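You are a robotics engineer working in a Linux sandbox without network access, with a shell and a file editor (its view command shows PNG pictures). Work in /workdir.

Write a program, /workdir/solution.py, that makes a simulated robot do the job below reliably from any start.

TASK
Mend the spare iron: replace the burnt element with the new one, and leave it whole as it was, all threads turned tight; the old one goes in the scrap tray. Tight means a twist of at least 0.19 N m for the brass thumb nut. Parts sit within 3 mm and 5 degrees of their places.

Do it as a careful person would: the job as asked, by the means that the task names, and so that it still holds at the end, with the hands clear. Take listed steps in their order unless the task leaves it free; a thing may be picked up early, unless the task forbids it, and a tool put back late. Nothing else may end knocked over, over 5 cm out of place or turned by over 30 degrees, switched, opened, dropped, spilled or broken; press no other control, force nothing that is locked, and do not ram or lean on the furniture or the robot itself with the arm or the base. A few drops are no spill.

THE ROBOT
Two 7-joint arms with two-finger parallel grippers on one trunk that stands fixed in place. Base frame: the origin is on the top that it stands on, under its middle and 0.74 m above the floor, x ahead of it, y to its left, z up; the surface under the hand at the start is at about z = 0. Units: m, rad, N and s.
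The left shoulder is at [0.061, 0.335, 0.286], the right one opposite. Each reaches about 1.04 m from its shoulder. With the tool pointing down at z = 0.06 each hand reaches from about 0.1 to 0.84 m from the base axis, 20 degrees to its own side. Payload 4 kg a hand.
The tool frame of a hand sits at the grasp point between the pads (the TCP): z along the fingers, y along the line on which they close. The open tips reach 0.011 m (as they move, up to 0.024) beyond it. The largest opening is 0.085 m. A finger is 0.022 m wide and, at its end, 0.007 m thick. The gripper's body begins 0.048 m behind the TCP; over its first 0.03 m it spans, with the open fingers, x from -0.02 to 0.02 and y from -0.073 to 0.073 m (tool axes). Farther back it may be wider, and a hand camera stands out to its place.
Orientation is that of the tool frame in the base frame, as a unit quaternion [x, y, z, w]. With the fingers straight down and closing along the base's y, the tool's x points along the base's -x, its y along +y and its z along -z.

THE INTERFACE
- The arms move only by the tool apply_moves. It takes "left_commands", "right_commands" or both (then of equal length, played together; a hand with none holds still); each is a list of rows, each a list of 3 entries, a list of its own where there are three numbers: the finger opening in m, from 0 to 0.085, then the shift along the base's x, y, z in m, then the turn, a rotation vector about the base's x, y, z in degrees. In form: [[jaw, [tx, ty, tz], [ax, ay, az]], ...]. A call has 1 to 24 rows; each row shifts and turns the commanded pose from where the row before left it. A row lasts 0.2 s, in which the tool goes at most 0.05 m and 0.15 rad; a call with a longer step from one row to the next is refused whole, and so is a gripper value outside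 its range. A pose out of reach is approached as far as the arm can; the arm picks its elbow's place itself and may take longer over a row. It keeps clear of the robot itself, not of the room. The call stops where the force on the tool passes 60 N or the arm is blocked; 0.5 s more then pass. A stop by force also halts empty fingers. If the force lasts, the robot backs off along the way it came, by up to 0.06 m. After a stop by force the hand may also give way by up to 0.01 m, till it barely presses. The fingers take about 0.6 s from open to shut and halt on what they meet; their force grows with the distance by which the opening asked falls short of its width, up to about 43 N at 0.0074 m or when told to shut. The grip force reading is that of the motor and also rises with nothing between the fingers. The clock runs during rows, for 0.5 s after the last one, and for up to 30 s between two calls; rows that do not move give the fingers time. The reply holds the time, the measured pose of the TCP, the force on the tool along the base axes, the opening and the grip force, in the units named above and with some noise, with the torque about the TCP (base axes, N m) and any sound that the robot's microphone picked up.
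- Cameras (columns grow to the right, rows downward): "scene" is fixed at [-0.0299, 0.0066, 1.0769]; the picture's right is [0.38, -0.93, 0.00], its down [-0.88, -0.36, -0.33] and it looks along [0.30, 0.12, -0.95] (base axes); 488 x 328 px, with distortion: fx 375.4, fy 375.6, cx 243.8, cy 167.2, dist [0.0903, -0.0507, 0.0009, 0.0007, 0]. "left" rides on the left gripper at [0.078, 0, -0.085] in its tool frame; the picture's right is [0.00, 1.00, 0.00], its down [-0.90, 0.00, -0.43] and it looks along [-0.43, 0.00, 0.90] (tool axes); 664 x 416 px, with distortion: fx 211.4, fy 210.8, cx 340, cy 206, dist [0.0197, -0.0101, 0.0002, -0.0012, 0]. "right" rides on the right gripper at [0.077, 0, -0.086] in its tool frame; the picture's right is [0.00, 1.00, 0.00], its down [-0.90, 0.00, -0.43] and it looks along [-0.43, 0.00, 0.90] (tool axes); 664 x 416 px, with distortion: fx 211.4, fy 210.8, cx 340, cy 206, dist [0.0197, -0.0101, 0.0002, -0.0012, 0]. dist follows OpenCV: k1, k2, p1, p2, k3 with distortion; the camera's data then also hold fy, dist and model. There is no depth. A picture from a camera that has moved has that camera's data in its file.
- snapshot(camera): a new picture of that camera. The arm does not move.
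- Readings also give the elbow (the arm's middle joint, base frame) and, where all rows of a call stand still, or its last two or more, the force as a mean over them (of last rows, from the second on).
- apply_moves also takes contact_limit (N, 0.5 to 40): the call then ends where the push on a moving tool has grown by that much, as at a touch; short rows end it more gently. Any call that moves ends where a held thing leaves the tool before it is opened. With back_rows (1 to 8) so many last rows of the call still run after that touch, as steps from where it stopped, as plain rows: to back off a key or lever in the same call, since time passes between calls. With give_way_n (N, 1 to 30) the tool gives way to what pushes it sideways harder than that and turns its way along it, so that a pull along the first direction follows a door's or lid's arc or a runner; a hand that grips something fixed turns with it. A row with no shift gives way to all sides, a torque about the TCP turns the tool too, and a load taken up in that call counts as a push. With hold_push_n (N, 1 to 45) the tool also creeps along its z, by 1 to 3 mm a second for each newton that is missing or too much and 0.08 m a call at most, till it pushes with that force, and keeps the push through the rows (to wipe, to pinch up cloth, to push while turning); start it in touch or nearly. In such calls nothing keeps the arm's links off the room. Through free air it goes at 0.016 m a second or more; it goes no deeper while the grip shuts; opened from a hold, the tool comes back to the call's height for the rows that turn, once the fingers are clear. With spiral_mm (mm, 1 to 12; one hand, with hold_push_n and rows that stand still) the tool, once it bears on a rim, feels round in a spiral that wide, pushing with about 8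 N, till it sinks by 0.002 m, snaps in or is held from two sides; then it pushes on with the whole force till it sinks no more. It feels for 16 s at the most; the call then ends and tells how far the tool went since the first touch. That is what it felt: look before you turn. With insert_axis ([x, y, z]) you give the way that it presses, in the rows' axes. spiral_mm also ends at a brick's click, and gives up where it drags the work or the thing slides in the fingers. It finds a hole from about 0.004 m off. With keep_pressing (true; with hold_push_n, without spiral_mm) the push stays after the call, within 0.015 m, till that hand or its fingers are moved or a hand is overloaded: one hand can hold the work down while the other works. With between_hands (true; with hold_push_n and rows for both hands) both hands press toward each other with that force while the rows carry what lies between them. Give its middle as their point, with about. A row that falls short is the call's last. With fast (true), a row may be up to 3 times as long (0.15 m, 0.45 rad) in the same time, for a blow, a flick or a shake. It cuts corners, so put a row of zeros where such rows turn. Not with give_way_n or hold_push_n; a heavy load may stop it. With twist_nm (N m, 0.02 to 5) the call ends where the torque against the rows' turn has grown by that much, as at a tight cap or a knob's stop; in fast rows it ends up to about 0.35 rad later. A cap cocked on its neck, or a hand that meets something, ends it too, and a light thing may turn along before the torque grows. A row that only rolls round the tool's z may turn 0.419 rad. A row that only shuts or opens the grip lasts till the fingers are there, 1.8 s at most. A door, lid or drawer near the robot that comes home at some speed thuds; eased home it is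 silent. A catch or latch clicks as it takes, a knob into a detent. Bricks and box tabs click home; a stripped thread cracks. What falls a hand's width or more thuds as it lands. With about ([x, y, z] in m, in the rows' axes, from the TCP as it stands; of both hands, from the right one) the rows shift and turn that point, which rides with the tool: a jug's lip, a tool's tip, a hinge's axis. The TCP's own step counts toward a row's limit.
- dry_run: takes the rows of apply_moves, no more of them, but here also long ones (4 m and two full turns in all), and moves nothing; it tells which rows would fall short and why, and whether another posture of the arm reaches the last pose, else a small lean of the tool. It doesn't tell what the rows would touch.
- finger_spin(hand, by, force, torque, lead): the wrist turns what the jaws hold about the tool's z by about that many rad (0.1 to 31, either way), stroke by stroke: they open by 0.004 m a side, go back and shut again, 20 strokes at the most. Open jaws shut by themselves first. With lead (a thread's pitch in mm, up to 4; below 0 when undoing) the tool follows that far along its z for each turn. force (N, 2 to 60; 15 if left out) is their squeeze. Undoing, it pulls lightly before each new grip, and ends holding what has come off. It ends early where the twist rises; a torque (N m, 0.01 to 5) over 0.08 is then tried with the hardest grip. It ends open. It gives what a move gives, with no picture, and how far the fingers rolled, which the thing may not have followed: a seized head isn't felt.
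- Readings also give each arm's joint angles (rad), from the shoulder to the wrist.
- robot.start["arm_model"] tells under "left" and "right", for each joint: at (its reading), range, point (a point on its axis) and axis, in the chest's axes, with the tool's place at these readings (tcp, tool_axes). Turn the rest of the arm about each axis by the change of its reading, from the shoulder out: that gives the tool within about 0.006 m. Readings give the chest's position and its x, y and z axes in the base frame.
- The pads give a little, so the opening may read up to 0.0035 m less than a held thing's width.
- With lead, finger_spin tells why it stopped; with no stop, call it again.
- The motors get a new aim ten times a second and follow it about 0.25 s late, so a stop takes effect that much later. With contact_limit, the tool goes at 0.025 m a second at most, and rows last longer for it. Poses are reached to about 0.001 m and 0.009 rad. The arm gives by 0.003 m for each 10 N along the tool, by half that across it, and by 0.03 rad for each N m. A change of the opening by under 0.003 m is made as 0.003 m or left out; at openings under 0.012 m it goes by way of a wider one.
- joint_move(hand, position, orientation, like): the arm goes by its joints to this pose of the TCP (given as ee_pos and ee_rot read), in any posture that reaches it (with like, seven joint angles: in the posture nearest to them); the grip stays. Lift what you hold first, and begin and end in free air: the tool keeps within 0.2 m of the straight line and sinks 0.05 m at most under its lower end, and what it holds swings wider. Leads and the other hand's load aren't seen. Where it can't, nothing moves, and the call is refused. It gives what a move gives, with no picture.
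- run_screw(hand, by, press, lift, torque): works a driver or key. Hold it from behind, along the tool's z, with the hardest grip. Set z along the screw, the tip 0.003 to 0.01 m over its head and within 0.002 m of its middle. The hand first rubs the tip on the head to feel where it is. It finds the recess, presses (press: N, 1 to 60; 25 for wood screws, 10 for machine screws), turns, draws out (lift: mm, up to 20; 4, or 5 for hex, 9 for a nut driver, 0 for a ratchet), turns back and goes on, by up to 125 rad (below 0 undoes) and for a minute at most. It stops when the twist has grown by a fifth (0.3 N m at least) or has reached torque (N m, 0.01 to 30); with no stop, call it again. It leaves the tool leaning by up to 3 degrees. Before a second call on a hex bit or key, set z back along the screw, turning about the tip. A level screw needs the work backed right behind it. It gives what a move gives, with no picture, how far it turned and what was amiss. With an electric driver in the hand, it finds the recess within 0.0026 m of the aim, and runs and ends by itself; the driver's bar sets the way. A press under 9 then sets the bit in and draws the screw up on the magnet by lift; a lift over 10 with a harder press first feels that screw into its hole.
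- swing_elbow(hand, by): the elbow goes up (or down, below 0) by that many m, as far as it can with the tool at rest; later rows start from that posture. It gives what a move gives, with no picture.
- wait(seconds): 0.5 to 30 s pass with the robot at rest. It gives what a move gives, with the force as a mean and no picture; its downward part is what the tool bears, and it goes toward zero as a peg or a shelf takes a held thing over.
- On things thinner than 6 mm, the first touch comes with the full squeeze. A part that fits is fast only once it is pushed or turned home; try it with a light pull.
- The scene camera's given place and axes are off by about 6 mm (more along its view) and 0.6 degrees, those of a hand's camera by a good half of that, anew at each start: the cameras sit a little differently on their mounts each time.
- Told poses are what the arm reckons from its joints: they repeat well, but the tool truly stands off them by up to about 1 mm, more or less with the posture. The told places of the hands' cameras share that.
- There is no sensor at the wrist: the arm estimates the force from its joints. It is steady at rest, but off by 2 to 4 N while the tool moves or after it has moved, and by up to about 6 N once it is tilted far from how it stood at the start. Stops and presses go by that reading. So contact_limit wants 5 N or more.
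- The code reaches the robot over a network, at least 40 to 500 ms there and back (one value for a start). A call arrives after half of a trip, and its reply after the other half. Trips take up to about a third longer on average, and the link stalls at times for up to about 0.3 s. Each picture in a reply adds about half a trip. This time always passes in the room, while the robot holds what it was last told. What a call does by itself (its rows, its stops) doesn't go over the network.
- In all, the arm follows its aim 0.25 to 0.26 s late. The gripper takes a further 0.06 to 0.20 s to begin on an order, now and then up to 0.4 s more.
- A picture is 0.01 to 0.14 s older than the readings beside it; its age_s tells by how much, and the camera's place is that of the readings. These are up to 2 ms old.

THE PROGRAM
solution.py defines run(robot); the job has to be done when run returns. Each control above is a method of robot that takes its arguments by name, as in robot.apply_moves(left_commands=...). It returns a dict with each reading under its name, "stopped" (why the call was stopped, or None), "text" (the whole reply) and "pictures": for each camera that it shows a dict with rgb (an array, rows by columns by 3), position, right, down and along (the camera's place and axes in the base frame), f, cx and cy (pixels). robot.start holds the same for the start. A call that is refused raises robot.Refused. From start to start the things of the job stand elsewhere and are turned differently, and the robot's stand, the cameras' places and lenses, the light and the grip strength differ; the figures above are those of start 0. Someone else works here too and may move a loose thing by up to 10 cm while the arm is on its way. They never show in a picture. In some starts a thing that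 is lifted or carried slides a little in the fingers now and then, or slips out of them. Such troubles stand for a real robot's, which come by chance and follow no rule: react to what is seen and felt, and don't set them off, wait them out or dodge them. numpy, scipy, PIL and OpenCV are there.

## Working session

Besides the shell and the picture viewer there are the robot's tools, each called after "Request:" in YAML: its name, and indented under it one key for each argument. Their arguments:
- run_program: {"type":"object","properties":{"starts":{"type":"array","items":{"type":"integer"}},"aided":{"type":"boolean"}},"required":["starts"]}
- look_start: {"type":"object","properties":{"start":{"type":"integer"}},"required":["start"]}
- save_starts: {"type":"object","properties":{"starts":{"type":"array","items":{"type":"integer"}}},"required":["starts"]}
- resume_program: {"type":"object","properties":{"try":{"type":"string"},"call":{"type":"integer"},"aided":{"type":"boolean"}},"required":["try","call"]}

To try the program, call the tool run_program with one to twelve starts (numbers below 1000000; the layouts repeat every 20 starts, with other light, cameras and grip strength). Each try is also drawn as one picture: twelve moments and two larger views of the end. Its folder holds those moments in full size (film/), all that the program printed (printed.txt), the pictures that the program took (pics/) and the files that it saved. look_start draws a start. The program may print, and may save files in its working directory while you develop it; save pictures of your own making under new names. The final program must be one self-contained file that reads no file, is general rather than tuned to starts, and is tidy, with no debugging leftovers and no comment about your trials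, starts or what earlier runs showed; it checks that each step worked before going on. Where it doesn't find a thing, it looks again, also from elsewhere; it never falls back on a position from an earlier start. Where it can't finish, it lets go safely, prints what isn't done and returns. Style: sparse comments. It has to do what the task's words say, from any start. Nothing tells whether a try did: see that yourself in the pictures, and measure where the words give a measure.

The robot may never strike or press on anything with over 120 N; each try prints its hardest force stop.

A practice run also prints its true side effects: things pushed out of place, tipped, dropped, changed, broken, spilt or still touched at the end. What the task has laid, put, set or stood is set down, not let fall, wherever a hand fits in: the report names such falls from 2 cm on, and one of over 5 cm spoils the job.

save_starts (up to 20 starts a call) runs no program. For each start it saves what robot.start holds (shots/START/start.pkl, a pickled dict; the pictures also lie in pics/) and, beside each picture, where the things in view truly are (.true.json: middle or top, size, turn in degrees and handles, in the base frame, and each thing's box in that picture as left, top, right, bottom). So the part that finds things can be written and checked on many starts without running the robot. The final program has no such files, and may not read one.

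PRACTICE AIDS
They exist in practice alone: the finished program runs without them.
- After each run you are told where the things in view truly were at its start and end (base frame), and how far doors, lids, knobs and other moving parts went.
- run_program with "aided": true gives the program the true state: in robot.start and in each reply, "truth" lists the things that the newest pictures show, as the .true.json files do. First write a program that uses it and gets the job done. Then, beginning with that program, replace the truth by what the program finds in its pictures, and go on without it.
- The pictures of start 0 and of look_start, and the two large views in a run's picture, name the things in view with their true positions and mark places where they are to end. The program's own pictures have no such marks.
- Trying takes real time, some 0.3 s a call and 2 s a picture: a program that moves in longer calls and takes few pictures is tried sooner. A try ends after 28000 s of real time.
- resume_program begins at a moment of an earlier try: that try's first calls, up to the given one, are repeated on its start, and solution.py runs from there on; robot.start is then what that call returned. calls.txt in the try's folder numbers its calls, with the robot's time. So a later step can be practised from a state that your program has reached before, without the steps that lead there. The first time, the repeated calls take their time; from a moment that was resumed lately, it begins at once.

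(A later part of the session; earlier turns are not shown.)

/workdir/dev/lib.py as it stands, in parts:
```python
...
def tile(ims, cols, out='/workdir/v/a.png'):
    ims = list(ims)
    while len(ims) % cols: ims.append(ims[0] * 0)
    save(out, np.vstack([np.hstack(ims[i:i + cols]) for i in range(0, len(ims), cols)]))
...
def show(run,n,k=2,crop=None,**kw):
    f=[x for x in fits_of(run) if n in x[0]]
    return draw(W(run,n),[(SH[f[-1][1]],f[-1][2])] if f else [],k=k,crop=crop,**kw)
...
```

```bash
cd /workdir && cat src/g_job.py; cat dev/n9.py; cat dev/tail.py
```

```text
# ---------------------------------------------------------------- the job

STROKE = 270
TILTS = range(-20, 31, 5)
TRIAL_SHIFTS = [(0, 0), (0, 0), (0, 1), (0, -1), (1, 0), (-1, 0), (1, 1), (-1, -1), (1, -1), (-1, 1)]


class Job(Bench):
    def steps(self):
        return [('look over the bench', self.survey, ()),
                *((f'take the {nut.name} off', self.unscrew, (nut,)) for nut in NUTS),
                *((f'take the {part.name} off', self.take_off, (part,)) for part in (COVER, PLATE)),
                ('put the burnt element in the scrap tray', self.scrap, ()),
                *((f'fit the {part.name}', self.put_on, (part,)) for part in (NEW, PLATE, COVER)),
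                *((f'screw the {nut.name} on tight', self.screw_on, (nut,)) for nut in NUTS)]

    def aside(self, part):
        """Where the part had best wait: the nuts on the mat beside the nose, the large parts behind the iron."""
        if part not in NUTS:
            return (self.iron @ Pose([*{COVER: (-0.125, 0.15), PLATE: (0.135, 0.145)}.get(part, (0.3, 0)), 0])).level(0)
        other = self.where[NUTS[part is NUTS[0]]]
        spots = [(self.iron @ Pose([0.228, y, 0])).level(MAT_TOP) for y in (0.05, -0.05)]
        return max(spots, key=lambda spot: min(0.07, gap(spot, other)[0]))

    def fetch(self, part, targets):
        """Picks the part up in a way that suits one of the targets. Returns the arm and that target."""
        ways = ((0, 180), TILTS) if part in (BURNT, NEW) else ()
        for _ in range(6):
            arm, grip, target, direct = self.plan(part, targets, *ways)
            if not direct:
                turns = (0, 90, 180, 270) if part in (BURNT, NEW) else (0, 180)
                arm, grip, _, _ = self.plan(part, [self.where[part]], turns, TILTS)
                if arm.comfort(self.where[part] @ grip) < 0.05:
                    self.lost = part
                    raise Trouble(f'the {part.name} is out of reach')
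            if self.take(arm, part, grip):
                self.lift(arm)
                if direct:
                    return arm, target
                self.put_aside(arm)
        raise Trouble(f'the {part.name} could not be picked up')

    def put_aside(self, arm):
        """Sets the load down out of the way; a nut comes to lie as upright as the grip allows."""
        part, grips = arm.load, []
        wish = self.aside(part)
        if part in NUTS:
            rest = resting(part, arm.hold)[0]
            if rest.tilt < 20 and (rest @ arm.hold.inv()).tilt > 170:
                return self.set_down(arm, Pose(wish.p, yaw=(hand_at(wish.p, 180) @ arm.hold).yaw))
            if rest.tilt > 20:
                next_hand = hand_at(rest.at(NUT_HEAD), azimuth(-rest.R[:, 2] + [MM, 0, 0]), -30) @ Pose([0, 0, -TIPS])
                grips.append(rest.inv() @ next_hand)
            wish = Pose([0.42, wish.p[1], 0], yaw=180) @ rest.moved(-rest.p * [1, 1, 0])
        self.set_down(arm, self.free_spot(arm, wish, *grips))

    def take_off(self, part):
        arm, _ = self.fetch(part, [self.aside(part)])
        self.put_aside(arm)

    @staticmethod
    def look_past(arm):
        return arm.look().without(arm.load.at(arm.pose @ arm.hold, 0.004))

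    def scrap(self):
        def places():
            return [self.where[TRAY].at_height(TRAY_FLOOR) @ Pose([0, 0, 0], yaw=yaw) @ Pose(-BURNT.middle)
                    for yaw in (0, 180)]

        if self.refit(TRAY, [next(self.lookouts(self.where[TRAY].p))]) is None:
            self.search(TRAY)
        arm, target = self.fetch(BURNT, places())
        self.travel(arm, self.hand_for(arm, target, 0.05))
        view = self.look_past(arm)
        if self.refit(TRAY, [view]) is None:
            self.travel(arm, arm.eased(arm.aim.at_height(TRAVEL_HEIGHT).moved([0.08, 0, 0])))
            if not self.pick_out(TRAY, [view, self.look_past(arm)]):
                raise Trouble('the scrap tray has gone')
        self.set_down(arm, min(places(), key=lambda place: gap(place, target)[1]))
        inside = self.where[TRAY].inv().at(self.where[BURNT].at(BURNT.footprint))
        if np.any(abs(inside).max(0) > (0.132, 0.0695, 0.01)):
            raise Trouble('the burnt element does not lie flat in the tray')

    def sight_iron(self, arm):
        """Measures the soleplate from either side, past the load."""
        hand = self.hand_for(arm, self.iron.at_height(STUD_TOP + 0.018))
        self.travel(arm, hand)
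        views = []
        for side in (-1, 1):
            arm.go(arm.eased(hand.moved(self.iron.R @ [0, side * 0.065, 0])))
            views.append(self.look_past(arm))
        arm.go(hand)
        pose, met, shown = settle(views, SOLE, self.iron, LEVEL)
        if met < 0.55 or shown < 0.12:
            raise Trouble('the soleplate is not where it was')
        self.move_iron(pose)

    def put_on(self, part):
        arm, _ = self.fetch(part, [self.home(part)])
        self.sight_iron(arm)
        place = self.iron
        for ledge, shift in ((STUD_TOP, 0.0012), (SHANK_TOP, 0.0007)):
            place = self.get_past(arm, place.at_height(ledge - part.entry), shift)
        if arm.feel(self.hand_for(arm, place.at_height(part.seat), -0.001), 12) > 0.004:
            raise Trouble(f'the {part.name} does not go down')
        self.release(arm)
        view = arm.look()
        self.where[part] = self.home(part)
        moved = self.refit(part, [view])
        if moved is None or moved > 0.003 or part is not COVER and not sure(fit([view], SOLE, self.iron, LEVEL)):
            self.lost = part
            raise Trouble(f'the {part.name} does not sit in its place')

    def get_past(self, arm, ledge, shift):
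        """Lowers the load past a ledge of both studs, trying a little to each side if it catches. Returns where it fits."""
        caught = np.array([True, True])
        self.check_hold(arm)
        for along, across in TRIAL_SHIFTS:
            heel, nose = shift * across * caught
            target = ledge @ Pose([shift * along, heel, 0], yaw=np.degrees((nose - heel) / HOLES[1, 0]))
            arm.go(self.hand_for(arm, target, 0.006), 0.005)
            self.check_hold(arm)
            arm.go(self.hand_for(arm, target, 0.003))
            arm.feel(self.hand_for(arm, target, -0.007), 6)
            caught = self.check_hold(arm).at(HOLES)[:, 2] > ledge.p[2] - 0.0035
            if not caught.any():
                return target
        raise Trouble(f'the {arm.load.name} does not go onto the studs')

    def over_nut(self, arm, nut, roll, height=0.0):
        point = self.where[nut].p.clip([-1, -1, nut.seat], 1)
        return arm.rolled(point + (nut.grip[2] + TIPS + height) * UP, roll)

    def fit_nut(self, nut, views):
        result = settle(views, nut.shape, self.where[nut], UPRIGHT, 0.002)
        if result[1] < 0.45:
            raise Trouble(f'the {nut.name} is not on its stud')
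        self.where[nut] = result[0]
        return result[0].p[2]

    def close_in(self, arm, nut, way):
        """Brings the open fingers round a nut on its stud."""
        self.use(arm).grip(NUT_WIDTH + 0.01)
        self.travel(arm, self.over_nut(arm, nut, -way * 40, 0.06))
        view = arm.look()
        arm.spin(-way * (STROKE / 2 - 40))
        self.fit_nut(nut, [view, arm.look()])
        arm.go(self.over_nut(arm, nut, -way * STROKE / 2, 0.02))
        if arm.feel(self.over_nut(arm, nut, -way * STROKE / 2)) > 0.003:
            arm.rise(0.05)
            raise Trouble(f'something is in the way of the {nut.name}')

    def regrip(self, arm, nut, way):
        """Rolls the open hand back for a stroke. Returns the nut's height.

        The hand keeps its place unless the nut is well off it: following every reading would drag the iron along.
        """
        arm.grip(NUT_WIDTH + 0.007)
        back = -way * STROKE / 2 - arm.roll(arm.aim)
        if abs(back) > 15:
            arm.spin(back)
        height = self.fit_nut(nut, [arm.look()])
        shift = self.over_nut(arm, nut, 0).p - arm.aim.p
        shift[:2] *= np.hypot(*shift[:2]) > 0.0025
        if np.linalg.norm(shift) > 0.001:
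            arm.go(arm.aim.moved(shift))
        return height

    def unscrew(self, nut):
        if not self.on_iron(nut):
            return self.put_aside(self.fetch_nut(nut))
        arm = self.handiest(self.home(nut).p, self.aside(nut).p)
        self.close_in(arm, nut, 1)
        first = height = self.regrip(arm, nut, 1)
        for count in range(20):
            arm.grip(0 if height < first + 0.001 else NUT_WIDTH - 0.003)
            arm.spin(STROKE)
            if (count >= 8 or first > THREAD_TOP - 0.0015) and self.comes_off(arm):
                break
            height = self.regrip(arm, nut, 1)
        else:
            raise Trouble(f'the {nut.name} does not come off')
        arm.load, arm.hold, arm.girth = nut, grip_on(nut).inv(), arm.width
        self.lift(arm)
        self.put_aside(arm)

    @staticmethod
    def comes_off(arm):
        """Pulls lightly at the nut."""
        arm.grip(0)
        before, weight = arm.pose, arm.weigh()
        arm.rise(0.003)
        if weight - arm.weigh() < 4 and arm.pose.p[2] - before.p[2] > 0.002:
            return True
        arm.rise(-0.003)
        return False

    def fetch_nut(self, nut, for_stud=False):
        """Picks up a loose nut squarely, first turning it over or moving it into the open if need be."""
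        for _ in range(8):
            handy = self.handiest(self.home(nut).p, self.aside(nut).p)
            arm, grip = self.plan_nut(nut, handy)
            ready = arm is handy and grip.tilt > 179 and np.hypot(*grip.p[:2]) < MM
            if ready and for_stud:
                self.sight_stud(self.use(arm), nut)
            if self.take(arm, nut, grip):
                self.lift(arm)
                if ready:
                    return arm
                self.put_aside(arm)
        raise Trouble(f'the {nut.name} could not be picked up')

    def sight_stud(self, arm, nut):
        arm.grip(WIDE_OPEN)
        self.travel(arm, arm.eased(arm.rolled(self.home(nut).p, STROKE / 2).at_height(0.17)))
        if self.refit(COVER, [arm.look()]) is None:
            raise Trouble('the cover cannot be made out')
        self.move_iron(self.where[COVER])
        self.where[COVER] = self.home(COVER)

    def start_nut(self, arm, nut):
        """Sets the held nut on its stud."""
        stud = self.home(nut).p
        for _ in range(4):
            target = Pose([*stud[:2], STUD_TOP], yaw=(arm.rolled(stud, STROKE / 2) @ arm.hold).yaw)
            self.carry(arm, target, 0.03)
            arm.go(self.hand_for(arm, target, 0.004), 0.015)
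            arm.feel(self.hand_for(arm, target.at_height(THREAD_TOP - 0.0005)), 6)
            if self.check_hold(arm).p[2] > THREAD_TOP + 0.002:
                arm.follow([arm.aim] * 2, hold_push_n=6, spiral_mm=3)
                arm.aim = arm.pose
            if self.check_hold(arm).p[2] < THREAD_TOP + 0.002:
                return
            arm.rise(0.02)
        raise Trouble(f'the {nut.name} does not go onto its stud')

    def screw_on(self, nut):
        if self.on_iron(nut):
            arm = self.handiest(self.home(nut).p)
            self.close_in(arm, nut, -1)
        else:
            arm = self.fetch_nut(nut, for_stud=True)
            self.start_nut(arm, nut)
            arm.spin(-STROKE)
            pose = self.check_hold(arm)
            self.where[nut], arm.load = pose.level(pose.p[2]), None
        height = np.inf
        for count in range(24):
            last, height = height, self.regrip(arm, nut, -1)
            stalled = last - height < 0.0003
            if stalled and height < nut.seat + 0.003:
                if self.tighten(arm, nut):
                    arm.grip(NUT_WIDTH + 0.007)
                    return arm.back_off(0.05)
            else:
                arm.grip(NUT_WIDTH - 0.003)
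                if stalled or not count:
                    arm.rise(-0.001)
                arm.spin(-STROKE)
        raise Trouble(f'the {nut.name} does not get tight')

    @staticmethod
    def tighten(arm, nut):
        """Turns the nut with the hardest grip. Returns whether it then resists the twist asked for."""
        arm.grip(0)
        arm.spin(-90)
        arm.grip(NUT_WIDTH + 0.007)
        stopped = arm.call('finger_spin', hand=arm.side, by=1.0, torque=0.22, lead=1)
        arm.jaw = arm.width
        return 'rose' in (stopped or '')

    def free_hands(self):
        """Sets down whatever is held and takes the hand up."""
        arm = self.busy
        if arm is None:
            return
        if arm.load:
            try:
                arm.check_load()
                arm.rise(max(0.0, self.clearing(arm)), 0.008)
                self.put_aside(arm)
            except Trouble:
                self.give_up_load(arm)
        arm.grip(max(arm.jaw, min(arm.width + 0.008, WIDE_OPEN)))
        if arm.balks:
            arm.straighten()
        arm.rise(max(0.0, TRAVEL_HEIGHT - arm.aim.p[2]))

    def give_up_load(self, arm):
        """Notes where the load fell, or lowers one that cannot be made out until it touches and lets it go."""
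        if arm.load and arm.width > 0.005:
            arm.girth, pose = arm.width, arm.pose @ arm.hold
            spot = self.free_spot(arm, pose.moved(-arm.load.at(pose)[0][:, 2].min() * UP))
            self.travel(arm, self.hand_for(arm, spot, 0.06))
            arm.feel(self.hand_for(arm, spot))
            self.lost = arm.load
            self.release(arm)
        elif arm.load:
            pose = arm.pose @ arm.hold
            spots = pose.at(arm.load.spots)
            fall = np.min(spots[:, 2] - self.heights(arm.load)[cell(spots)])
            self.where[arm.load] = pose.moved(-max(0, fall) * UP)
            self.lost, arm.load = arm.load, None

    def recover(self):
        self.free_hands()
        if self.lost:
            self.search(self.lost)
            self.lost = None
        elif self.iron:
            self.find_iron()


def attempt(job, name, step, arguments, tries=7):
    for arm in job.arms:
        arm.balks = 0
    for count in range(tries):
        try:
            if count:
                job.recover()
            step(*arguments)
            return True
        except Trouble as trouble:
            print(f'Trying to {name}: {trouble}.')
    return False


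def run(robot):
    job = Job(robot)
    steps = job.steps()
    for index, (name, step, arguments) in enumerate(steps):
        if not attempt(job, name, step, arguments):
            print('Not done:', '; '.join(name for name, _, _ in steps[index:]))
            break
    else:
        print('The iron is mended.')
    attempt(job, 'take the hands away', job.free_hands, ())
"""replays the nut inspections of aided runs against the truth: n9.py RUNGLOB"""
exec(open('/workdir/dev/r1.py').read().split("if __name__")[0])
import re,time,collections
from multiprocessing import Pool
cv2.setNumThreads(1)
cases=[]
for f in sorted(f for g in sys.argv[1].split(',') for f in glob.glob(f'runs/{g}*/log.txt')):
    run=f.split('/')[1]; own=[]
    for l in open(f):
        if m:=re.search(r'===== (\d+)',l): k=int(m[1])
        if m:=re.search(r'inspect (\w+ nut) \[(.*?)\] \[(.*?)\] -> (\w+)',l): own.append((run,k,m[1],[int(x[1:]) for x in m[2].split()],np.array(m[3].split(),float),m[4]))
    cases+=own[:14]
def one(c):
    run,k,name,ns,pt,was=c; job=bench(run,k,int(run.split('start')[1])); nut=PARTS[name]; other=job.where[NUTS[nut is NUTS[0]]]
    vs=[W(run,n) for n in ns]; T=[t for v in vs for t in v.truth or [] if 'nut' in t['name'] and 'tilt' in t and np.linalg.norm(t['centre']-pt-[0,0,.008])<0.03 and np.linalg.norm(t['centre']-other.p)>0.012]
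    last={}; match=job.match
    def m(*a): last['r']=match(*a); return last['r']
    job.match=m; ok=job.inspect(nut,vs,pt); p,met,vis=last['r']
    if not T: return ('false' if ok else 'none'),met,'%s v%d %s %.2f'%(run,ns[0],ps(p),met)+' brass %.2f n%d'%(2*(job.dbg[0]-met),job.dbg[1])
    e=np.linalg.norm(p.at([0,0,.007])-T[0]['centre'])*1e3; good=e<3.5 and abs(p.tilt-T[0]['tilt'])<15
    return (('right' if good else 'WRONG') if ok else 'missed' if good else 'lost'),met,'%s v%d truth %s t%d | %s e%.1f met %.2f vis %.2f'%(run,ns[0],T[0]['centre'],T[0]['tilt'],ps(p),e,met,vis)+' brass %.2f n%d'%(2*(job.dbg[0]-met),job.dbg[1])
if len(sys.argv)>2: exec(open(sys.argv[2]).read())
with Pool(2) as p: R=p.map(one,cases,1)
print(collections.Counter(r[0] for r in R),'right met',np.percentile([r[1] for r in R if r[0]=='right'],[0,10,50]).round(2),'none met',np.percentile([r[1] for r in R if r[0]=='none']or[0],[50,90,100]).round(2))
for r in R:
    if r[0] not in('right','none') or (r[1]>0.3 if r[0]=='none' else r[1]<0.76): print(r[0],r[2])


# ======== development only
import pickle, sys, time, traceback, os
np.set_printoptions(suppress=True, linewidth=220, precision=4)
LOG = open('log.txt', 'w', buffering=1)
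DEV = dict(calls=0, t=0.0, n=0, truth=None, depth=0, reply=None)
def log(*a): print('%4d %6.1f ' % (DEV['calls'], DEV['t']) + '  ' * DEV['depth'], *a, file=LOG)
def ps(p):
    if isinstance(p, Pose): return '(%.1f %.1f %.1f y%.2f t%.2f)' % (*p.p * 1000, p.yaw, p.tilt)
    if isinstance(p, Part): return p.name
    if isinstance(p, Arm): return p.side
    if isinstance(p, View): return 'v%s' % p.n
    if isinstance(p, (list, tuple)): return '[' + ' '.join(ps(x) for x in p[:6]) + ']'
    if isinstance(p, (float, np.floating)): return '%.4f' % p
    if isinstance(p, Shape): return SHAPES.get(id(p), 'shape')
    return str(p)
PARTS = [MAT, TRAY, BURNT, NEW, PLATE, COVER, *NUTS]
SHAPES = {id(p.shape): p.name for p in PARTS}; SHAPES[id(COVER.held)] = 'cover held'; SHAPES[id(SOLE)] = 'sole'
class Proxy:
    def __init__(self, robot): self._r = robot; self.start = robot.start; self.Refused = robot.Refused
    def __getattr__(self, name):
        def call(**kw):
            DEV['calls'] += 1
            try: r = getattr(self._r, name)(**kw)
            except self.Refused as e: log('REFUSED', name, e); raise
            DEV['t'] = r.get('time', DEV['t']); DEV['truth'] = r.get('truth') or DEV['truth']; DEV['reply'] = r
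            extra = [l for l in r.get('text', '').split('\n') if l and not l.startswith(('left_', 'right_', 'chest', 'time', 'pictures', 'truth')) and 'joints allow' not in l]
            if name != 'snapshot' and (extra or name != 'apply_moves'): log('!!', name, {k: v for k, v in kw.items() if 'comm' not in k and k not in ('position', 'like', 'orientation')}, ' | '.join(extra)[:330])
            return r
        return call
_look = Arm.look
def look(self):
    picture = self.robot.snapshot(camera=self.side)['pictures'][self.side]
    v = View(picture, self.pose, self.width, self.mount); DEV['n'] += 1; v.n = DEV['n']
    pic = dict(picture); pic['rgb'] = cv2.imencode('.png', picture['rgb'])[1]
    pickle.dump(dict(pic=pic, p=self.pose.p, R=self.pose.R, w=self.width, q=self.joints, side=self.side, mount=self.mount, truth=DEV['truth']), open('v%03d.pkl' % v.n, 'wb'))
    log('look', v.n, self.side, ps(self.pose), 'w %.4f' % self.width, 'F', self.force.round(1))
    return v
Arm.look = look
def traced(owner, name, enter=True):
    f = getattr(owner, name) if owner else globals()[name]
    def g(*a, **k):
        args = ' '.join(ps(x) for x in (a[1:] if owner in (Bench, Job) else a))
        if enter: log(name, args)
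        DEV['depth'] += 1
        try: r = f(*a, **k)
        finally: DEV['depth'] -= 1
        if not enter: log(name, args, '->', ps(r))
        return r
    if owner: setattr(owner, name, g)
    else: globals()[name] = g
for n in 'calibrate search take lift release set_down find_iron look_round'.split(): traced(Bench, n)
for n in 'pick_out free_spot plan element_clings make_out spot_nut inspect plan_nut'.split(): traced(Bench, n, False)
for n in 'sight_iron get_past start_nut put_aside free_hands give_up_load'.split(): traced(Job, n)
traced(Arm, 'feel', False); traced(Arm, 'weigh', False); traced(None, 'calibrate', False)
_go, _spin, _travel = Arm.go, Arm.spin, Bench.travel
def go(self, target, step=0.04):
    _go(self, target, step); log('go', ps(target), 'err (%.1f %.1f %.1f a%.1f)' % (*(self.pose.p - target.p) * 1e3, gap(self.pose, target)[1]), 'F', self.force.round(0))
def spin(self, d):
    b = self.pose; _spin(self, d); log('spin %.0f' % d, 'got %.1f' % wrap(self.pose.yaw - b.yaw - d), 'drift', ((self.pose.p - b.p) * 1e3).round(1), 'F', self.force.round(0), 'T', DEV['reply'][self.side + '_ft_torque'], 'w', self.width)
_route, _rows_along, ROUTES = Arm.route, rows_along, []
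def route(self, *a):
    r = _route(self, *a); ROUTES.append((a[1], r[0], self)); return r
def rows_along(places, turns):
    r = _rows_along(places, turns); k = [i for i, x in enumerate(ROUTES) if x[1] is places][0]; loc = sys._getframe(1).f_locals
    if len(ROUTES) > 3 or ROUTES[k][2].load: log('route', ROUTES[k][2].side, '%.3f' % ROUTES[k][0], k, 'of', len(ROUTES), 'rows', len(r), 'cost %.3f' % loc['best'][0])
    del ROUTES[:]; return r
Arm.go, Arm.spin, Arm.route = go, spin, route
_settle = settle
def settle(views, shape, pose, spread, nudge=0.004):
    r = _settle(views, shape, pose, spread, nudge); d = pose.inv() @ r[0]
    log('settle', ps(views), ps(shape), ps(r[0]), 'd', (d.p * 1e3).round(1), np.degrees(rotvec(d.R)).round(2), 'met %.2f vis %.2f' % r[1:])
    FITS.append(([v.n for v in views], ps(shape), r[0].p, r[0].R, r[1], r[2])); pickle.dump(FITS, open('fits.pkl', 'wb'))
    return r
FITS = []
RNG = np.random.default_rng(0)
DROP = dict(left=None, count=0)
_lift, _follow = Bench.lift, Arm.follow
def lift(self, arm):
    DROP['left'] = None
    key = 'nut' if arm.load in NUTS else {BURNT: 'burnt', NEW: 'new', PLATE: 'plate', COVER: 'cover'}[arm.load]
    if DROP['count'] < DROPS.get('max', 3) and RNG.random() < DROPS.get(key, 0):
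        DROP['left'] = RNG.uniform(0.02, 0.25 if key != 'nut' else 0.16); DROP['part'] = arm.load
    _lift(self, arm)
def follow(self, path, **options):
    if DROP['left'] is not None and self.load is DROP['part']:
        poses = [self.aim] + path; way = np.cumsum([np.linalg.norm(b.p - a.p) for a, b in zip(poses, poses[1:])])
        if way[-1] > DROP['left']:
            k = int(np.argmax(way > DROP['left'])); DROP['left'] = None; DROP['count'] += 1
            _follow(self, path[:k + 1], **options)
            if self.load in NUTS and DROPS.get('tip'):
                back = self.aim; _follow(self, line(back, Pose(back.p + [0, 0, 0.01], back.R @ rot_y(-RNG.uniform(20, 60)))))
            log('DROP', self.load.name, ps(self.pose @ self.hold)); print('injected drop of', self.load.name, ps(self.pose @ self.hold))
            self.jaw = self.width + 0.01; _follow(self, [self.aim]); self.jaw = 0.0; _follow(self, [self.aim])
            return 'the held thing left the tool'
        DROP['left'] -= way[-1]
    return _follow(self, path, **options)
Bench.lift, Arm.follow = lift, follow
def state(job):
    P = lambda p: (p.p.tolist(), p.R.tolist())
    return dict(where={p.name: P(v) for p, v in job.where.items()}, iron=P(job.iron), table=cv2.imencode('.png', job.table)[1].tobytes(), busy=job.arms.index(job.busy), mounts=[a.mount.tolist() for a in job.arms], jaws=[a.jaw for a in job.arms], calls=DEV['calls'])
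_attempt = attempt
def attempt(job, name, step, arguments, tries=7):
    names = [s[0] for s in job.steps()]; k = names.index(name) if name in names else 99
    if k < FIRST or LAST < k < 99 or k in SKIP: return True
    if STATE and k == FIRST:
        P = lambda p: Pose(p[0], np.array(p[1]))
        job.where = {p: P(STATE['where'][p.name]) for p in PARTS if p.name in STATE['where']}; job.iron = P(STATE['iron'])
        job.table = cv2.imdecode(np.frombuffer(STATE['table'], np.uint8), 0); job.busy = job.arms[STATE['busy']]; DEV['calls'] = STATE['calls']
        for a, m, j in zip(job.arms, STATE['mounts'], STATE['jaws']): a.mount, a.jaw = np.array(m), j
    if job.iron is not None: pickle.dump(state(job), open('state%d.pkl' % k, 'wb'))
    log('=====', k, name)
    def logged(*a):
        try: step(*a)
        except Trouble as t: log('TROUBLE', t); raise
    ok = _attempt(job, name, logged, arguments, min(tries, TRIES))
    for t in DEV['truth'] or []:
        if 'foot_top_z' in t and 'leaflet' not in t['name']: log('   T', t['name'], t['centre'], t['yaw'], t['tilt'])
    if k == LAST or not ok: print('step', k, 'ok' if ok else 'FAILED', 't', DEV['t'], 'calls', DEV['calls'])
    return ok
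_run = run
def run(robot):
    global RNG
    p = Proxy(robot); RNG = np.random.default_rng(int(robot.start['pictures']['left']['rgb'].sum()) + DROPS.get('seed', 0) if 'left' in robot.start.get('pictures', {}) else 1)
    if STATE:
        p.start = dict(robot.start); p.start.update(robot.wait(seconds=0.5)); STATE['calls'] += 1
        p.start.setdefault('arm_model', ARM_MODEL)
    try: _run(p)
    except Exception: log(traceback.format_exc()); print(traceback.format_exc()[-900:])
```

```bash
cd /workdir && ls runs | tail -30; cat dev/lg.sh; cat dev/lib.py; cat dev/r1.py; grep -n -E "=====|TROUBLE|   T " runs/031_start51/log.txt | cut -c1-200 | tail -90
```

```text
028_start100
028_start101
028_start102
028_start103
028_start104
028_start105
028_start106
028_start107
028_start108
028_start109
028_start110
028_start111
029_start102
029_start103
029_start105
029_start108
029_start110
030_start103
031_start40
031_start41
031_start42
031_start43
031_start44
031_start45
031_start46
031_start47
031_start48
031_start49
031_start50
031_start51
#!/bin/bash
# lg.sh RUN FROM_CALL TO_CALL [width]: brief log
awk -v a=$2 -v b=$3 '$1>=a && $1<=b' /workdir/runs/$1/log.txt | grep -v " go (\| look [0-9]\|swing_elbow\|   T " | sed 's/  */ /g' | cut -c1-${4:-170}
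import sys, glob, pickle, os
sys.path.insert(0, '/workdir/dev')
from tools import save, up, grid, load
for _f in sorted(glob.glob('/workdir/src/[a-g]_*.py')): exec(compile(open(_f).read(), _f, 'exec'))
np.set_printoptions(suppress=True, linewidth=200, precision=3)
def view(f, mount=None):
    d = load(f); pic = dict(d['pic'])
    if pic['rgb'].ndim < 3: pic['rgb'] = cv2.imdecode(pic['rgb'], 1)
    if mount is None: mount = d.get('mount', np.zeros(6))
    v = View(pic, Pose(d['p'], d['R']), d['w'], mount); v.truth = d.get('truth'); v.name = f; v.side = d.get('side'); v.mount = mount; return v
def rundir(run): return f'/workdir/runs/{run}' if os.path.isdir(f'/workdir/runs/{run}') else glob.glob(f'/workdir/runs/{run}*')[0]
def mounts_of(run):
    fs = sorted(glob.glob(rundir(run) + '/state*.pkl'))
    return dict(zip(('left', 'right'), np.array(load(fs[-1])['mounts']))) if fs else {}
def W(run, n):
    f = f'{rundir(run)}/v{n:03d}.pkl'; return view(f, mounts_of(run).get(load(f)['side']))
def fits_of(run): return [(ns, name, Pose(p, R), met, vis) for ns, name, p, R, met, vis in load(rundir(run) + '/fits.pkl')]
def ps(p): return '(%.1f %.1f %.1f y%.2f t%.2f)' % (*p.p * 1000, p.yaw, p.tilt)
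def draw(v, items=(), k=2, crop=None, mask=True, gam=1):
    im = up(v.rgb, k)
    if gam != 1: im = (255 * (im / 255.) ** gam).astype(np.uint8)
    if mask:
        cs, _ = cv2.findContours(up(v.mask, k), cv2.RETR_LIST, cv2.CHAIN_APPROX_SIMPLE); cv2.drawContours(im, cs, -1, (0, 255, 255), 1)
    for shape, pose in items:
        t = trace(v, shape, pose, 2); m = misses(v, shape, pose, t)
        for p, mm, w in zip(v.project(shape.seen_from(v, pose, t[0])[0]), m, t[3]):
            cv2.circle(im, tuple(int(round(c * 16)) for c in (p + .5) * k - .5), 14, (0, 255, 0) if abs(mm) < .7 and w > .3 else (255, 0, 0), -1, cv2.LINE_AA, 4)
    if crop: im = im[crop[1] * k:crop[3] * k, crop[0] * k:crop[2] * k]
    im = np.ascontiguousarray(im); cv2.putText(im, v.name[-28:], (4, 14), 0, 0.5, (255, 255, 0), 1)
    return im
def tile(ims, cols, out='/workdir/v/a.png'):
    ims = list(ims)
    while len(ims) % cols: ims.append(ims[0] * 0)
    save(out, np.vstack([np.hstack(ims[i:i + cols]) for i in range(0, len(ims), cols)]))
def rect(v, pose, x0, x1, y0, y1, z, res=0.2, ticks=True, gam=0.8, side=False):
    a = np.arange(x0, x1, res) + res / 2; b = np.arange(y1, y0, -res) - res / 2
    X, Y = np.meshgrid(a, b)
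    P = np.stack([X, np.full_like(X, z), Y] if side else [X, Y, np.full_like(X, z)], -1) * MM
    im = v.sample(v.rgb, v.project(pose.at(P)), cv2.INTER_CUBIC); im = (255 * (im / 255.) ** gam).astype(np.uint8)
    return grid(im, (x1 - x0) * MM, (y1 - y0) * MM, res * MM, (x0 + x1) / 2 * MM, (y0 + y1) / 2 * MM, 1, -1) if ticks else im
MOUNTS = pickle.load(open('/workdir/dev/mounts.pkl', 'rb'))
def V(run, name, key=None):
    f = glob.glob(f'/workdir/runs/{run}*/{name}.pkl')[0]
    return view(f, MOUNTS[key][0])
def tpose(v, name, back, z):
    t = [t for t in v.truth if name in t['name'] and 'foot_top_z' in t][0]
    return Pose([*t['centre'][:2], z], yaw=t['yaw']) @ Pose([-back * MM, 0, 0])
SH={p.name:p.shape for p in (MAT,TRAY,BURNT,NEW,PLATE,COVER,*NUTS)}; SH['cover held']=COVER.held; SH['sole']=SOLE
def show(run,n,k=2,crop=None,**kw):
    f=[x for x in fits_of(run) if n in x[0]]
    return draw(W(run,n),[(SH[f[-1][1]],f[-1][2])] if f else [],k=k,crop=crop,**kw)
PARTS={p.name:p for p in (MAT,TRAY,BURNT,NEW,PLATE,COVER,*NUTS)}
def table_of(run,k=99):
    S=load(f'{rundir(run)}/state{k}.pkl'); t=cv2.imdecode(np.frombuffer(S['table'],np.uint8),0); im=np.dstack([t*200]*3).astype(np.uint8)
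    for n,(p,R) in S['where'].items():
        cv2.polylines(im,[np.stack(cell(PARTS[n].at(Pose(p,np.array(R)))[0][:len(PARTS[n].footprint)])[::-1],1).astype(np.int32)],True,(255,0,0))
    for b in ([0,0],[.061,.335],[.061,-.335]): cv2.circle(im,[int(c) for c in cell(b)[::-1]],30,(0,128,255))
    return np.ascontiguousarray(im[:,150:520][::-1])
import json
def P(run, n, mounts, opening=0.085):
    """a picture of a final-build run"""
    f = glob.glob(f'/workdir/runs/{run}/pics/{n:03d}_*.png')[0]; pic = json.load(open(f[:-4] + '.json')); side = f[:-4].split('_')[-1]
    pic['rgb'] = cv2.imread(f)[..., ::-1].copy()
    u, _, vt = np.linalg.svd(np.array([pic[k] for k in ('right', 'down', 'along')], float).T)
    ref = W(mounts, 1 if side == 'left' else 2); tool = Pose(pic['position'], u @ vt) @ ref.told.inv() @ ref.tool
    v = View(pic, tool, opening, mounts_of(mounts)[side]); v.name = f; v.side = side; return v
exec(open('/workdir/dev/lib.py').read())
class Rb: pass
def bench(run,k,st):
    Rb.start=load(f'shots/{st%20}/start.pkl'); job=Job(Rb); S=load(f'{rundir(run)}/state{k}.pkl'); P=lambda p: Pose(p[0],np.array(p[1]))
    job.where={PARTS[n]:P(p) for n,p in S['where'].items()}; job.iron=P(S['iron']); job.table=cv2.imdecode(np.frombuffer(S['table'],np.uint8),0); return job
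if __name__=='__main__':
    job=bench('023_start0',5,0); arm=job.arms[1]; d=load(rundir('023_start0')+'/v067.pkl')
    arm.aim=arm.pose=Pose(d['p'],d['R']); arm.joints=d['q']; arm.load=BURNT; arm.hold=grip_on(BURNT,0,-15).inv(); print(d['q'], load(rundir('023_start0')+'/v068.pkl')['q'])
    target=job.hand_for(arm,Pose([.2949,.3237,.004],yaw=108.65),.05)
    path=arm.route(target,.181,(0,.5),-.06)
    h=job.heights(BURNT); im=np.dstack([(h/0.3*255).clip(0,255).astype(np.uint8)]*3)
    for p in path[::4]:
        q=(p@arm.hold).at(BURNT.footprint); cv2.polylines(im,[np.stack(cell(q)[::-1],1).astype(np.int32)],True,(255,0,0)); print(ps(p), q[40].round(3))
    save('v/a.png',up(np.ascontiguousarray(im[250:650,150:520][::-1]),2))
231: 208  404.8     T soleplate [0.229, 0.071, 0.038] -90.0 0
232: 208  404.8     T rubber service mat [0.23, 0.07, 0.005] -90.0 0
233: 208  404.8     T scrap tray [0.277, 0.432, 0.014] -74.0 0
234: 208  404.8  ===== 4 take the pressure plate off
260: 228  429.0     T new element [0.26, -0.255, 0.012] -108.0 0
261: 228  429.0     T pressure plate [0.375, -0.075, 0.013] -90.0 0
262: 228  429.0     T iron cover [0.389, 0.173, 0.05] -90.0 0
263: 228  429.0     T brass thumb nut [0.278, -0.055, 0.016] -17.0 0
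264: 228  429.0     T brass thumb nut [0.181, -0.055, 0.016] 105.0 0
265: 228  429.0     T burnt element [0.229, 0.073, 0.033] -90.0 0
266: 228  429.0     T rubber service mat [0.23, 0.07, 0.005] -90.0 0
267: 228  429.0     T soleplate [0.229, 0.071, 0.038] -90.0 0
268: 228  429.0  ===== 5 put the burnt element in the scrap tray
298: 257  478.1     T new element [0.26, -0.255, 0.012] -108.0 0
299: 257  478.1     T pressure plate [0.375, -0.075, 0.013] -90.0 0
300: 257  478.1     T iron cover [0.389, 0.173, 0.05] -90.0 0
301: 257  478.1     T brass thumb nut [0.278, -0.055, 0.016] -17.0 0
302: 257  478.1     T brass thumb nut [0.181, -0.055, 0.016] 105.0 0
303: 257  478.1     T burnt element [0.278, 0.432, 0.016] 106.0 0
304: 257  478.1     T scrap tray [0.277, 0.432, 0.014] -74.0 0
305: 257  478.1     T soleplate [0.229, 0.071, 0.038] -90.0 0
306: 257  478.1     T rubber service mat [0.23, 0.07, 0.005] -90.0 0
307: 257  478.1  ===== 6 fit the new element
345: 290  513.9     T new element [0.229, 0.073, 0.033] -91.0 0
346: 290  513.9     T pressure plate [0.375, -0.075, 0.013] -90.0 0
347: 290  513.9     T iron cover [0.389, 0.173, 0.05] -90.0 0
348: 290  513.9     T brass thumb nut [0.278, -0.055, 0.016] -17.0 0
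349: 290  513.9     T brass thumb nut [0.181, -0.055, 0.016] 105.0 0
350: 290  513.9     T burnt element [0.278, 0.432, 0.016] 106.0 0
351: 290  513.9     T soleplate [0.229, 0.071, 0.038] -90.0 0
352: 290  513.9     T rubber service mat [0.23, 0.07, 0.005] -90.0 0
353: 290  513.9     T scrap tray [0.277, 0.432, 0.014] -74.0 0
354: 290  513.9  ===== 7 fit the pressure plate
399: 329  552.0     T new element [0.229, 0.073, 0.033] -91.0 0
400: 329  552.0     T pressure plate [0.229, 0.074, 0.036] -90.0 0
401: 329  552.0     T iron cover [0.389, 0.173, 0.05] -90.0 0
402: 329  552.0     T brass thumb nut [0.278, -0.055, 0.016] -17.0 0
403: 329  552.0     T brass thumb nut [0.181, -0.055, 0.016] 105.0 0
404: 329  552.0     T burnt element [0.278, 0.432, 0.016] 106.0 0
405: 329  552.0     T soleplate [0.229, 0.071, 0.038] -90.0 0
406: 329  552.0     T rubber service mat [0.23, 0.07, 0.005] -90.0 0
407: 329  552.0     T scrap tray [0.277, 0.432, 0.014] -74.0 0
408: 329  552.0  ===== 8 fit the cover
420: 338  564.4  TROUBLE the cover slipped
473: 382  622.9     T new element [0.229, 0.073, 0.033] -91.0 0
474: 382  622.9     T pressure plate [0.229, 0.074, 0.036] -90.0 0
475: 382  622.9     T iron cover [0.228, 0.071, 0.072] -90.0 0
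476: 382  622.9     T brass thumb nut [0.278, -0.055, 0.016] -17.0 0
477: 382  622.9     T brass thumb nut [0.181, -0.055, 0.016] 105.0 0
478: 382  622.9     T burnt element [0.278, 0.432, 0.016] 106.0 0
479: 382  622.9     T soleplate [0.229, 0.071, 0.038] -90.0 0
480: 382  622.9     T rubber service mat [0.23, 0.07, 0.005] -90.0 0
481: 382  622.9     T scrap tray [0.277, 0.432, 0.014] -74.0 0
482: 382  622.9  ===== 9 screw the heel nut on tight
561: 471  810.7     T new element [0.228, 0.072, 0.033] -91.0 0
562: 471  810.7     T pressure plate [0.229, 0.073, 0.036] -90.0 0
563: 471  810.7     T iron cover [0.228, 0.071, 0.072] -90.0 0
564: 471  810.7     T brass thumb nut [0.229, 0.172, 0.064] 116.0 0
565: 471  810.7     T brass thumb nut [0.181, -0.055, 0.016] 105.0 0
566: 471  810.7     T burnt element [0.278, 0.432, 0.016] 106.0 0
567: 471  810.7     T soleplate [0.228, 0.071, 0.038] -90.0 0
568: 471  810.7     T rubber service mat [0.229, 0.07, 0.005] -90.0 0
569: 471  810.7     T scrap tray [0.277, 0.432, 0.014] -74.0 0
570: 471  810.7  ===== 10 screw the nose nut on tight
618: 510  885.7  TROUBLE the nose nut is not on its stud
631: 523  907.5  TROUBLE the nose nut is not on its stud
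645: 537  930.4  TROUBLE the nose nut is not on its stud
659: 551  952.9  TROUBLE the nose nut is not on its stud
673: 565  975.8  TROUBLE the nose nut is not on its stud
687: 579  998.4  TROUBLE the nose nut is not on its stud
701: 593 1021.3  TROUBLE the nose nut is not on its stud
702: 593 1021.3     T new element [0.232, 0.094, 0.033] -88.0 0
703: 593 1021.3     T pressure plate [0.232, 0.095, 0.036] -88.0 0
704: 593 1021.3     T iron cover [0.231, 0.092, 0.072] -88.0 0
705: 593 1021.3     T brass thumb nut [0.229, 0.194, 0.064] 118.0 0
706: 593 1021.3     T brass thumb nut [0.215, -0.027, 0.016] -34.0 180
707: 593 1021.3     T burnt element [0.278, 0.432, 0.016] 106.0 0
708: 593 1021.3     T rubber service mat [0.229, 0.07, 0.005] -90.0 0
709: 593 1021.3     T soleplate [0.232, 0.092, 0.038] -88.0 0
710: 593 1021.3     T scrap tray [0.277, 0.432, 0.014] -74.0 0
711: 593 1021.3  ===== 99 take the hands away
713: 595 1023.8     T new element [0.232, 0.094, 0.033] -88.0 0
714: 595 1023.8     T pressure plate [0.232, 0.095, 0.036] -88.0 0
715: 595 1023.8     T iron cover [0.231, 0.092, 0.072] -88.0 0
716: 595 1023.8     T brass thumb nut [0.229, 0.194, 0.064] 118.0 0
717: 595 1023.8     T brass thumb nut [0.215, -0.027, 0.016] -34.0 180
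718: 595 1023.8     T burnt element [0.278, 0.432, 0.016] 106.0 0
719: 595 1023.8     T rubber service mat [0.229, 0.07, 0.005] -90.0 0
720: 595 1023.8     T soleplate [0.232, 0.092, 0.038] -88.0 0
721: 595 1023.8     T scrap tray [0.277, 0.432, 0.014] -74.0 0
```

```bash
cd /workdir && sed -n 570,632p runs/031_start51/log.txt | cut -c1-230; ls runs/031_start51 | grep -v "^v[0-9]"
```

```text
 471  810.7  ===== 10 screw the nose nut on tight
 471  810.7  plan_nut nose nut right -> [right (0.0 0.0 28.0 y90.00 t180.00)]
 474  817.6  go (229.1 -8.5 170.0 y17.25 t180.00) err (-0.3 -0.3 0.5 a0.3) F [ 1. -0. -2.]
 475  817.6  look 124 right (228.8 -8.8 170.5 y17.02 t179.89) w 0.0853 F [ 0.9 -0.5 -2.2]
 475  817.6  settle [v124] cover (228.3 172.5 21.8 y-89.23 t0.01) d [-0.  -1.  -0.2] [ 0.   -0.01  0.85] met 0.73 vis 0.30
 475  817.6  take right nose nut (0.0 0.0 28.0 y90.00 t180.00)
 478  825.0    go (179.1 -54.5 88.2 y-90.00 t180.00) err (-0.1 -0.1 -0.4 a0.3) F [ 2.  0. -2.]
 479  825.0    look 125 right (179.0 -54.6 87.8 y-89.68 t180.00) w 0.0371 F [ 1.6  0.3 -2.3]
 479  825.0    settle [v125] nose nut (180.8 -54.9 10.7 y180.00 t0.00) d [-1.8  0.4  0.5] [-0. -0. -0.] met 0.98 vis 0.47
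 480  828.4    feel right (180.8 -54.9 38.7 y-90.00 t180.00) -> 0.0000
 481  828.4    look 126 right (181.0 -54.6 38.6 y-89.68 t179.84) w 0.0371 F [ 0.7  0.3 -1.7]
 481  828.4    settle [v126] nose nut (180.8 -54.7 10.5 y180.00 t0.00) d [ 0.  -0.2 -0.2] [ 0.  0. -0.] met 0.94 vis 0.47
 482  829.6  lift right
 483  831.1    feel right (180.9 -54.9 53.7 y-89.94 t179.97) 20 -> 0.0000
 485  832.1    look 127 right (180.9 -54.9 68.2 y-90.16 t179.89) w 0.0241 F [ 1.8 -1.6 -2.1]
 485  832.1    settle [v127] nose nut (181.2 -54.7 40.4 y179.84 t0.10) d [-0.3 -0.2  0.2] [ 0.02  0.   -0.  ] met 0.98 vis 0.31
 485  832.1  start_nut right nose nut
 485  832.1    route right 0.178 238 of 239 rows 17 cost 0.000
 487  837.9    go (231.0 -8.6 124.8 y17.02 t179.98) err (-0.0 -0.3 0.0 a0.1) F [ 2. -1. -1.]
 488  837.9    look 128 right (231.0 -8.9 124.8 y17.02 t179.89) w 0.0241 F [ 1.5 -0.8 -1.2]
 488  837.9    settle [v128] nose nut (230.8 -9.2 97.1 y-72.98 t0.10) d [ 0.5 -0.   0.1] [-0.   -0.01 -0.  ] met 0.93 vis 0.32
 489  839.1    go (230.9 -8.2 98.7 y17.02 t179.98) err (-0.5 -0.2 0.0 a0.1) F [ 2. -1. -2.]
 490  840.4      !! apply_moves {'contact_limit': 6} stopped in row 3 (right hand): the force on the tool changed by as much as was asked; the commanded pose now lies on the row's line, as far along as the tool got
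 492  842.5      !! apply_moves {'contact_limit': 6} stopped in row 3 (right hand): the force on the tool changed by as much as was asked; the commanded pose now lies on the row's line, as far along as the tool got
 492  842.5    feel right (230.9 -8.2 90.2 y17.02 t179.98) 6 -> 0.0066
 493  842.5    look 129 right (231.3 -7.5 96.8 y16.91 t179.89) w 0.0241 F [ 1.4 -0.9 -1.8]
 493  842.5    settle [v129] nose nut (230.8 -7.9 69.6 y-73.09 t0.08) d [ 0.1 -0.3  0.5] [ 0.02  0.01 -0.  ] met 0.77 vis 0.31
 494  851.8    !! apply_moves {'hold_push_n': 6, 'spiral_mm': 3} the right tool went since the first touch: [-0.0033, -0.0011, -0.0044] | stopped in row 2 (right hand): it sank and bears again, or is held from two sides; the comma
 495  851.8    look 130 right (228.0 -8.7 92.5 y17.25 t179.08) w 0.0241 F [ 1.3 -1.7  2.8]
 495  851.8    settle [v130] nose nut (227.2 -9.2 65.6 y-72.75 t0.83) d [-0.2  0.1  0.3] [ 0.06 -0.01 -0.  ] met 0.94 vis 0.31
 497  853.8    go (231.2 -8.2 123.9 y17.02 t179.90) err (-0.0 -0.3 0.4 a0.4) F [ 1. -0. -4.]
 498  853.8    look 131 right (231.2 -8.5 124.3 y16.68 t179.68) w 0.0241 F [ 0.6 -0.1 -3.8]
 498  853.8    settle [v131] nose nut (230.5 -8.8 97.3 y-73.32 t0.24) d [ 0.1 -0.2 -0.1] [ 0.06 -0.02 -0.  ] met 0.88 vis 0.32
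 499  855.1    go (231.4 -8.1 98.0 y17.02 t179.84) err (-0.5 -0.0 -0.4 a0.3) F [ 1. -1. -2.]
 500  856.2      !! apply_moves {'contact_limit': 6} stopped in row 2 (right hand): the force on the tool changed by as much as was asked; the commanded pose now lies on the row's line, as far along as the tool got
 502  858.3      !! apply_moves {'contact_limit': 6} stopped in row 3 (right hand): the force on the tool changed by as much as was asked; the commanded pose now lies on the row's line, as far along as the tool got
 502  858.3    feel right (231.4 -8.1 89.5 y17.02 t179.84) 6 -> 0.0074
 503  858.3    look 132 right (231.9 -7.8 96.9 y16.79 t179.74) w 0.0241 F [ 1.1 -2.1  0.7]
 503  858.3    settle [v132] nose nut (231.3 -8.0 70.0 y-73.21 t0.11) d [-0.1  0.1  0.1] [ 0.03 -0.01 -0.  ] met 0.92 vis 0.31
 504  876.0    !! apply_moves {'hold_push_n': 6, 'spiral_mm': 3} the right tool went since the first touch: [0.0097, -0.0021, -0.0103] | stopped in row 2 (right hand): it sank and bears again, or is held from two sides; the comman
 505  876.0    look 133 right (241.4 -9.9 86.6 y17.83 t179.84) w 0.0241 F [ 2.3 -1.4  3.4]
 505  876.0    settle [v133] nose nut (241.0 -10.5 59.6 y-72.17 t0.14) d [ 0.3  0.1 -0.1] [-0.03 -0.    0.  ] met 0.85 vis 0.31
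 506  880.5  spin -270 got 0.2 drift [0.3 0.8 0.2] F [ 1. -0. -2.] T [0.01, 0.15, -0.13] w 0.0241
 507  880.5  look 134 right (241.7 -9.1 86.8 y108.07 t179.77) w 0.0241 F [ 0.9 -0.1 -2. ]
 507  880.5  settle [v134] nose nut (242.4 -9.6 59.3 y18.07 t0.33) d [ 0.  -0.3 -0.5] [-0.06  0.   -0.  ] met 0.90 vis 0.31
 509  885.7  spin 268 got 0.5 drift [2.2 0.1 0.8] F [ 4. -2. -1.] T [-0.02, 0.28, -0.03] w 0.0313
 510  885.7  look 135 right (242.7 -9.6 87.0 y15.87 t179.84) w 0.0313 F [ 3.5 -2.  -1.2]
 510  885.7  settle [v135] nose nut (240.6 -10.2 59.6 y18.07 t0.00) d [-1.9  0.1  0.3] [ 0.  0. -0.] met 0.42 vis 0.46
 510  885.7  TROUBLE the nose nut is not on its stud
 510  885.7  free_hands 
 512  888.8  find_iron 
 516  897.1    look 136 right (229.0 71.0 199.8 y179.89 t179.74) w 0.0853 F [ 1.  -0.9 -0.9]
 516  897.1    settle [v136] cover (228.0 194.0 22.0 y-88.19 t0.00) d [-21.4  -0.    0. ] [-0.    0.    1.04] met 0.74 vis 0.66
 516  897.1    settle [v136] mat (230.2 90.8 0.0 y90.03 t0.00) d [0.  1.4 0. ] [ 0.    0.   -1.95] met 0.27 vis 0.67
 516  897.1    settle [v136] mat (230.4 90.8 0.1 y90.16 t0.35) d [-0.   1.2  0.1] [ 0.18  0.3  -1.81] met 0.49 vis 1.00
 519  904.6  !! swing_elbow {'hand': 'right', 'by': 0.03067595255975053} 
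 520  905.4  go (245.4 12.1 147.3 y-78.47 t180.00) err (-0.0 -0.3 0.6 a0.5) F [ 0. -2. -2.]
 521  905.4  look 137 right (245.4 11.8 147.9 y-78.07 t179.74) w 0.0343 F [ 0.4 -1.8 -2.1]
 522  907.5  spin 95 got -0.2 drift [ 0.5  0.6 -0.3] F [ 1. -1. -3.] T [0.06, 0.09, -0.03] w 0.0343
 523  907.5  look 138 right (245.9 12.4 147.6 y16.68 t179.66) w 0.0343 F [ 1.2 -0.9 -2.7]
 523  907.5  settle [v137 v138] nose nut (250.2 12.0 60.0 y19.12 t0.00) d [ 4.5 -1.6  0.7] [ 0.  0. -0.] met 0.35 vis 0.47
 523  907.5  TROUBLE the nose nut is not on its stud
 523  907.5  free_hands 
calls.txt
film
film.png
fits.pkl
log.txt
pics
printed.txt
solution.py
state1.pkl
state10.pkl
state2.pkl
state3.pkl
state4.pkl
state5.pkl
state6.pkl
state7.pkl
state8.pkl
state9.pkl
state99.pkl
```

```bash
cd /workdir && cat > /tmp/a.py <<'E'
exec(open('/workdir/dev/lib.py').read())
r='031_start51'
tile([show(r,n,k=1) for n in (124,128,130,133,135,136)],2)
E
python /tmp/a.py; cat runs/031_start51/calls.txt | sed -n 505,520p | cut -c1-200
```

```text
505 876.1 s snapshot
506 880.5 s apply_moves
507 880.6 s snapshot
508 881.8 s apply_moves
509 885.7 s apply_moves
510 885.8 s snapshot
511 887.2 s apply_moves
512 888.8 s apply_moves
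513 890.0 s apply_moves
514 895.5 s apply_moves
515 897.1 s apply_moves
516 897.2 s snapshot
517 898.9 s apply_moves
518 902.7 s apply_moves
519 904.6 s swing_elbow
520 905.4 s apply_moves
```

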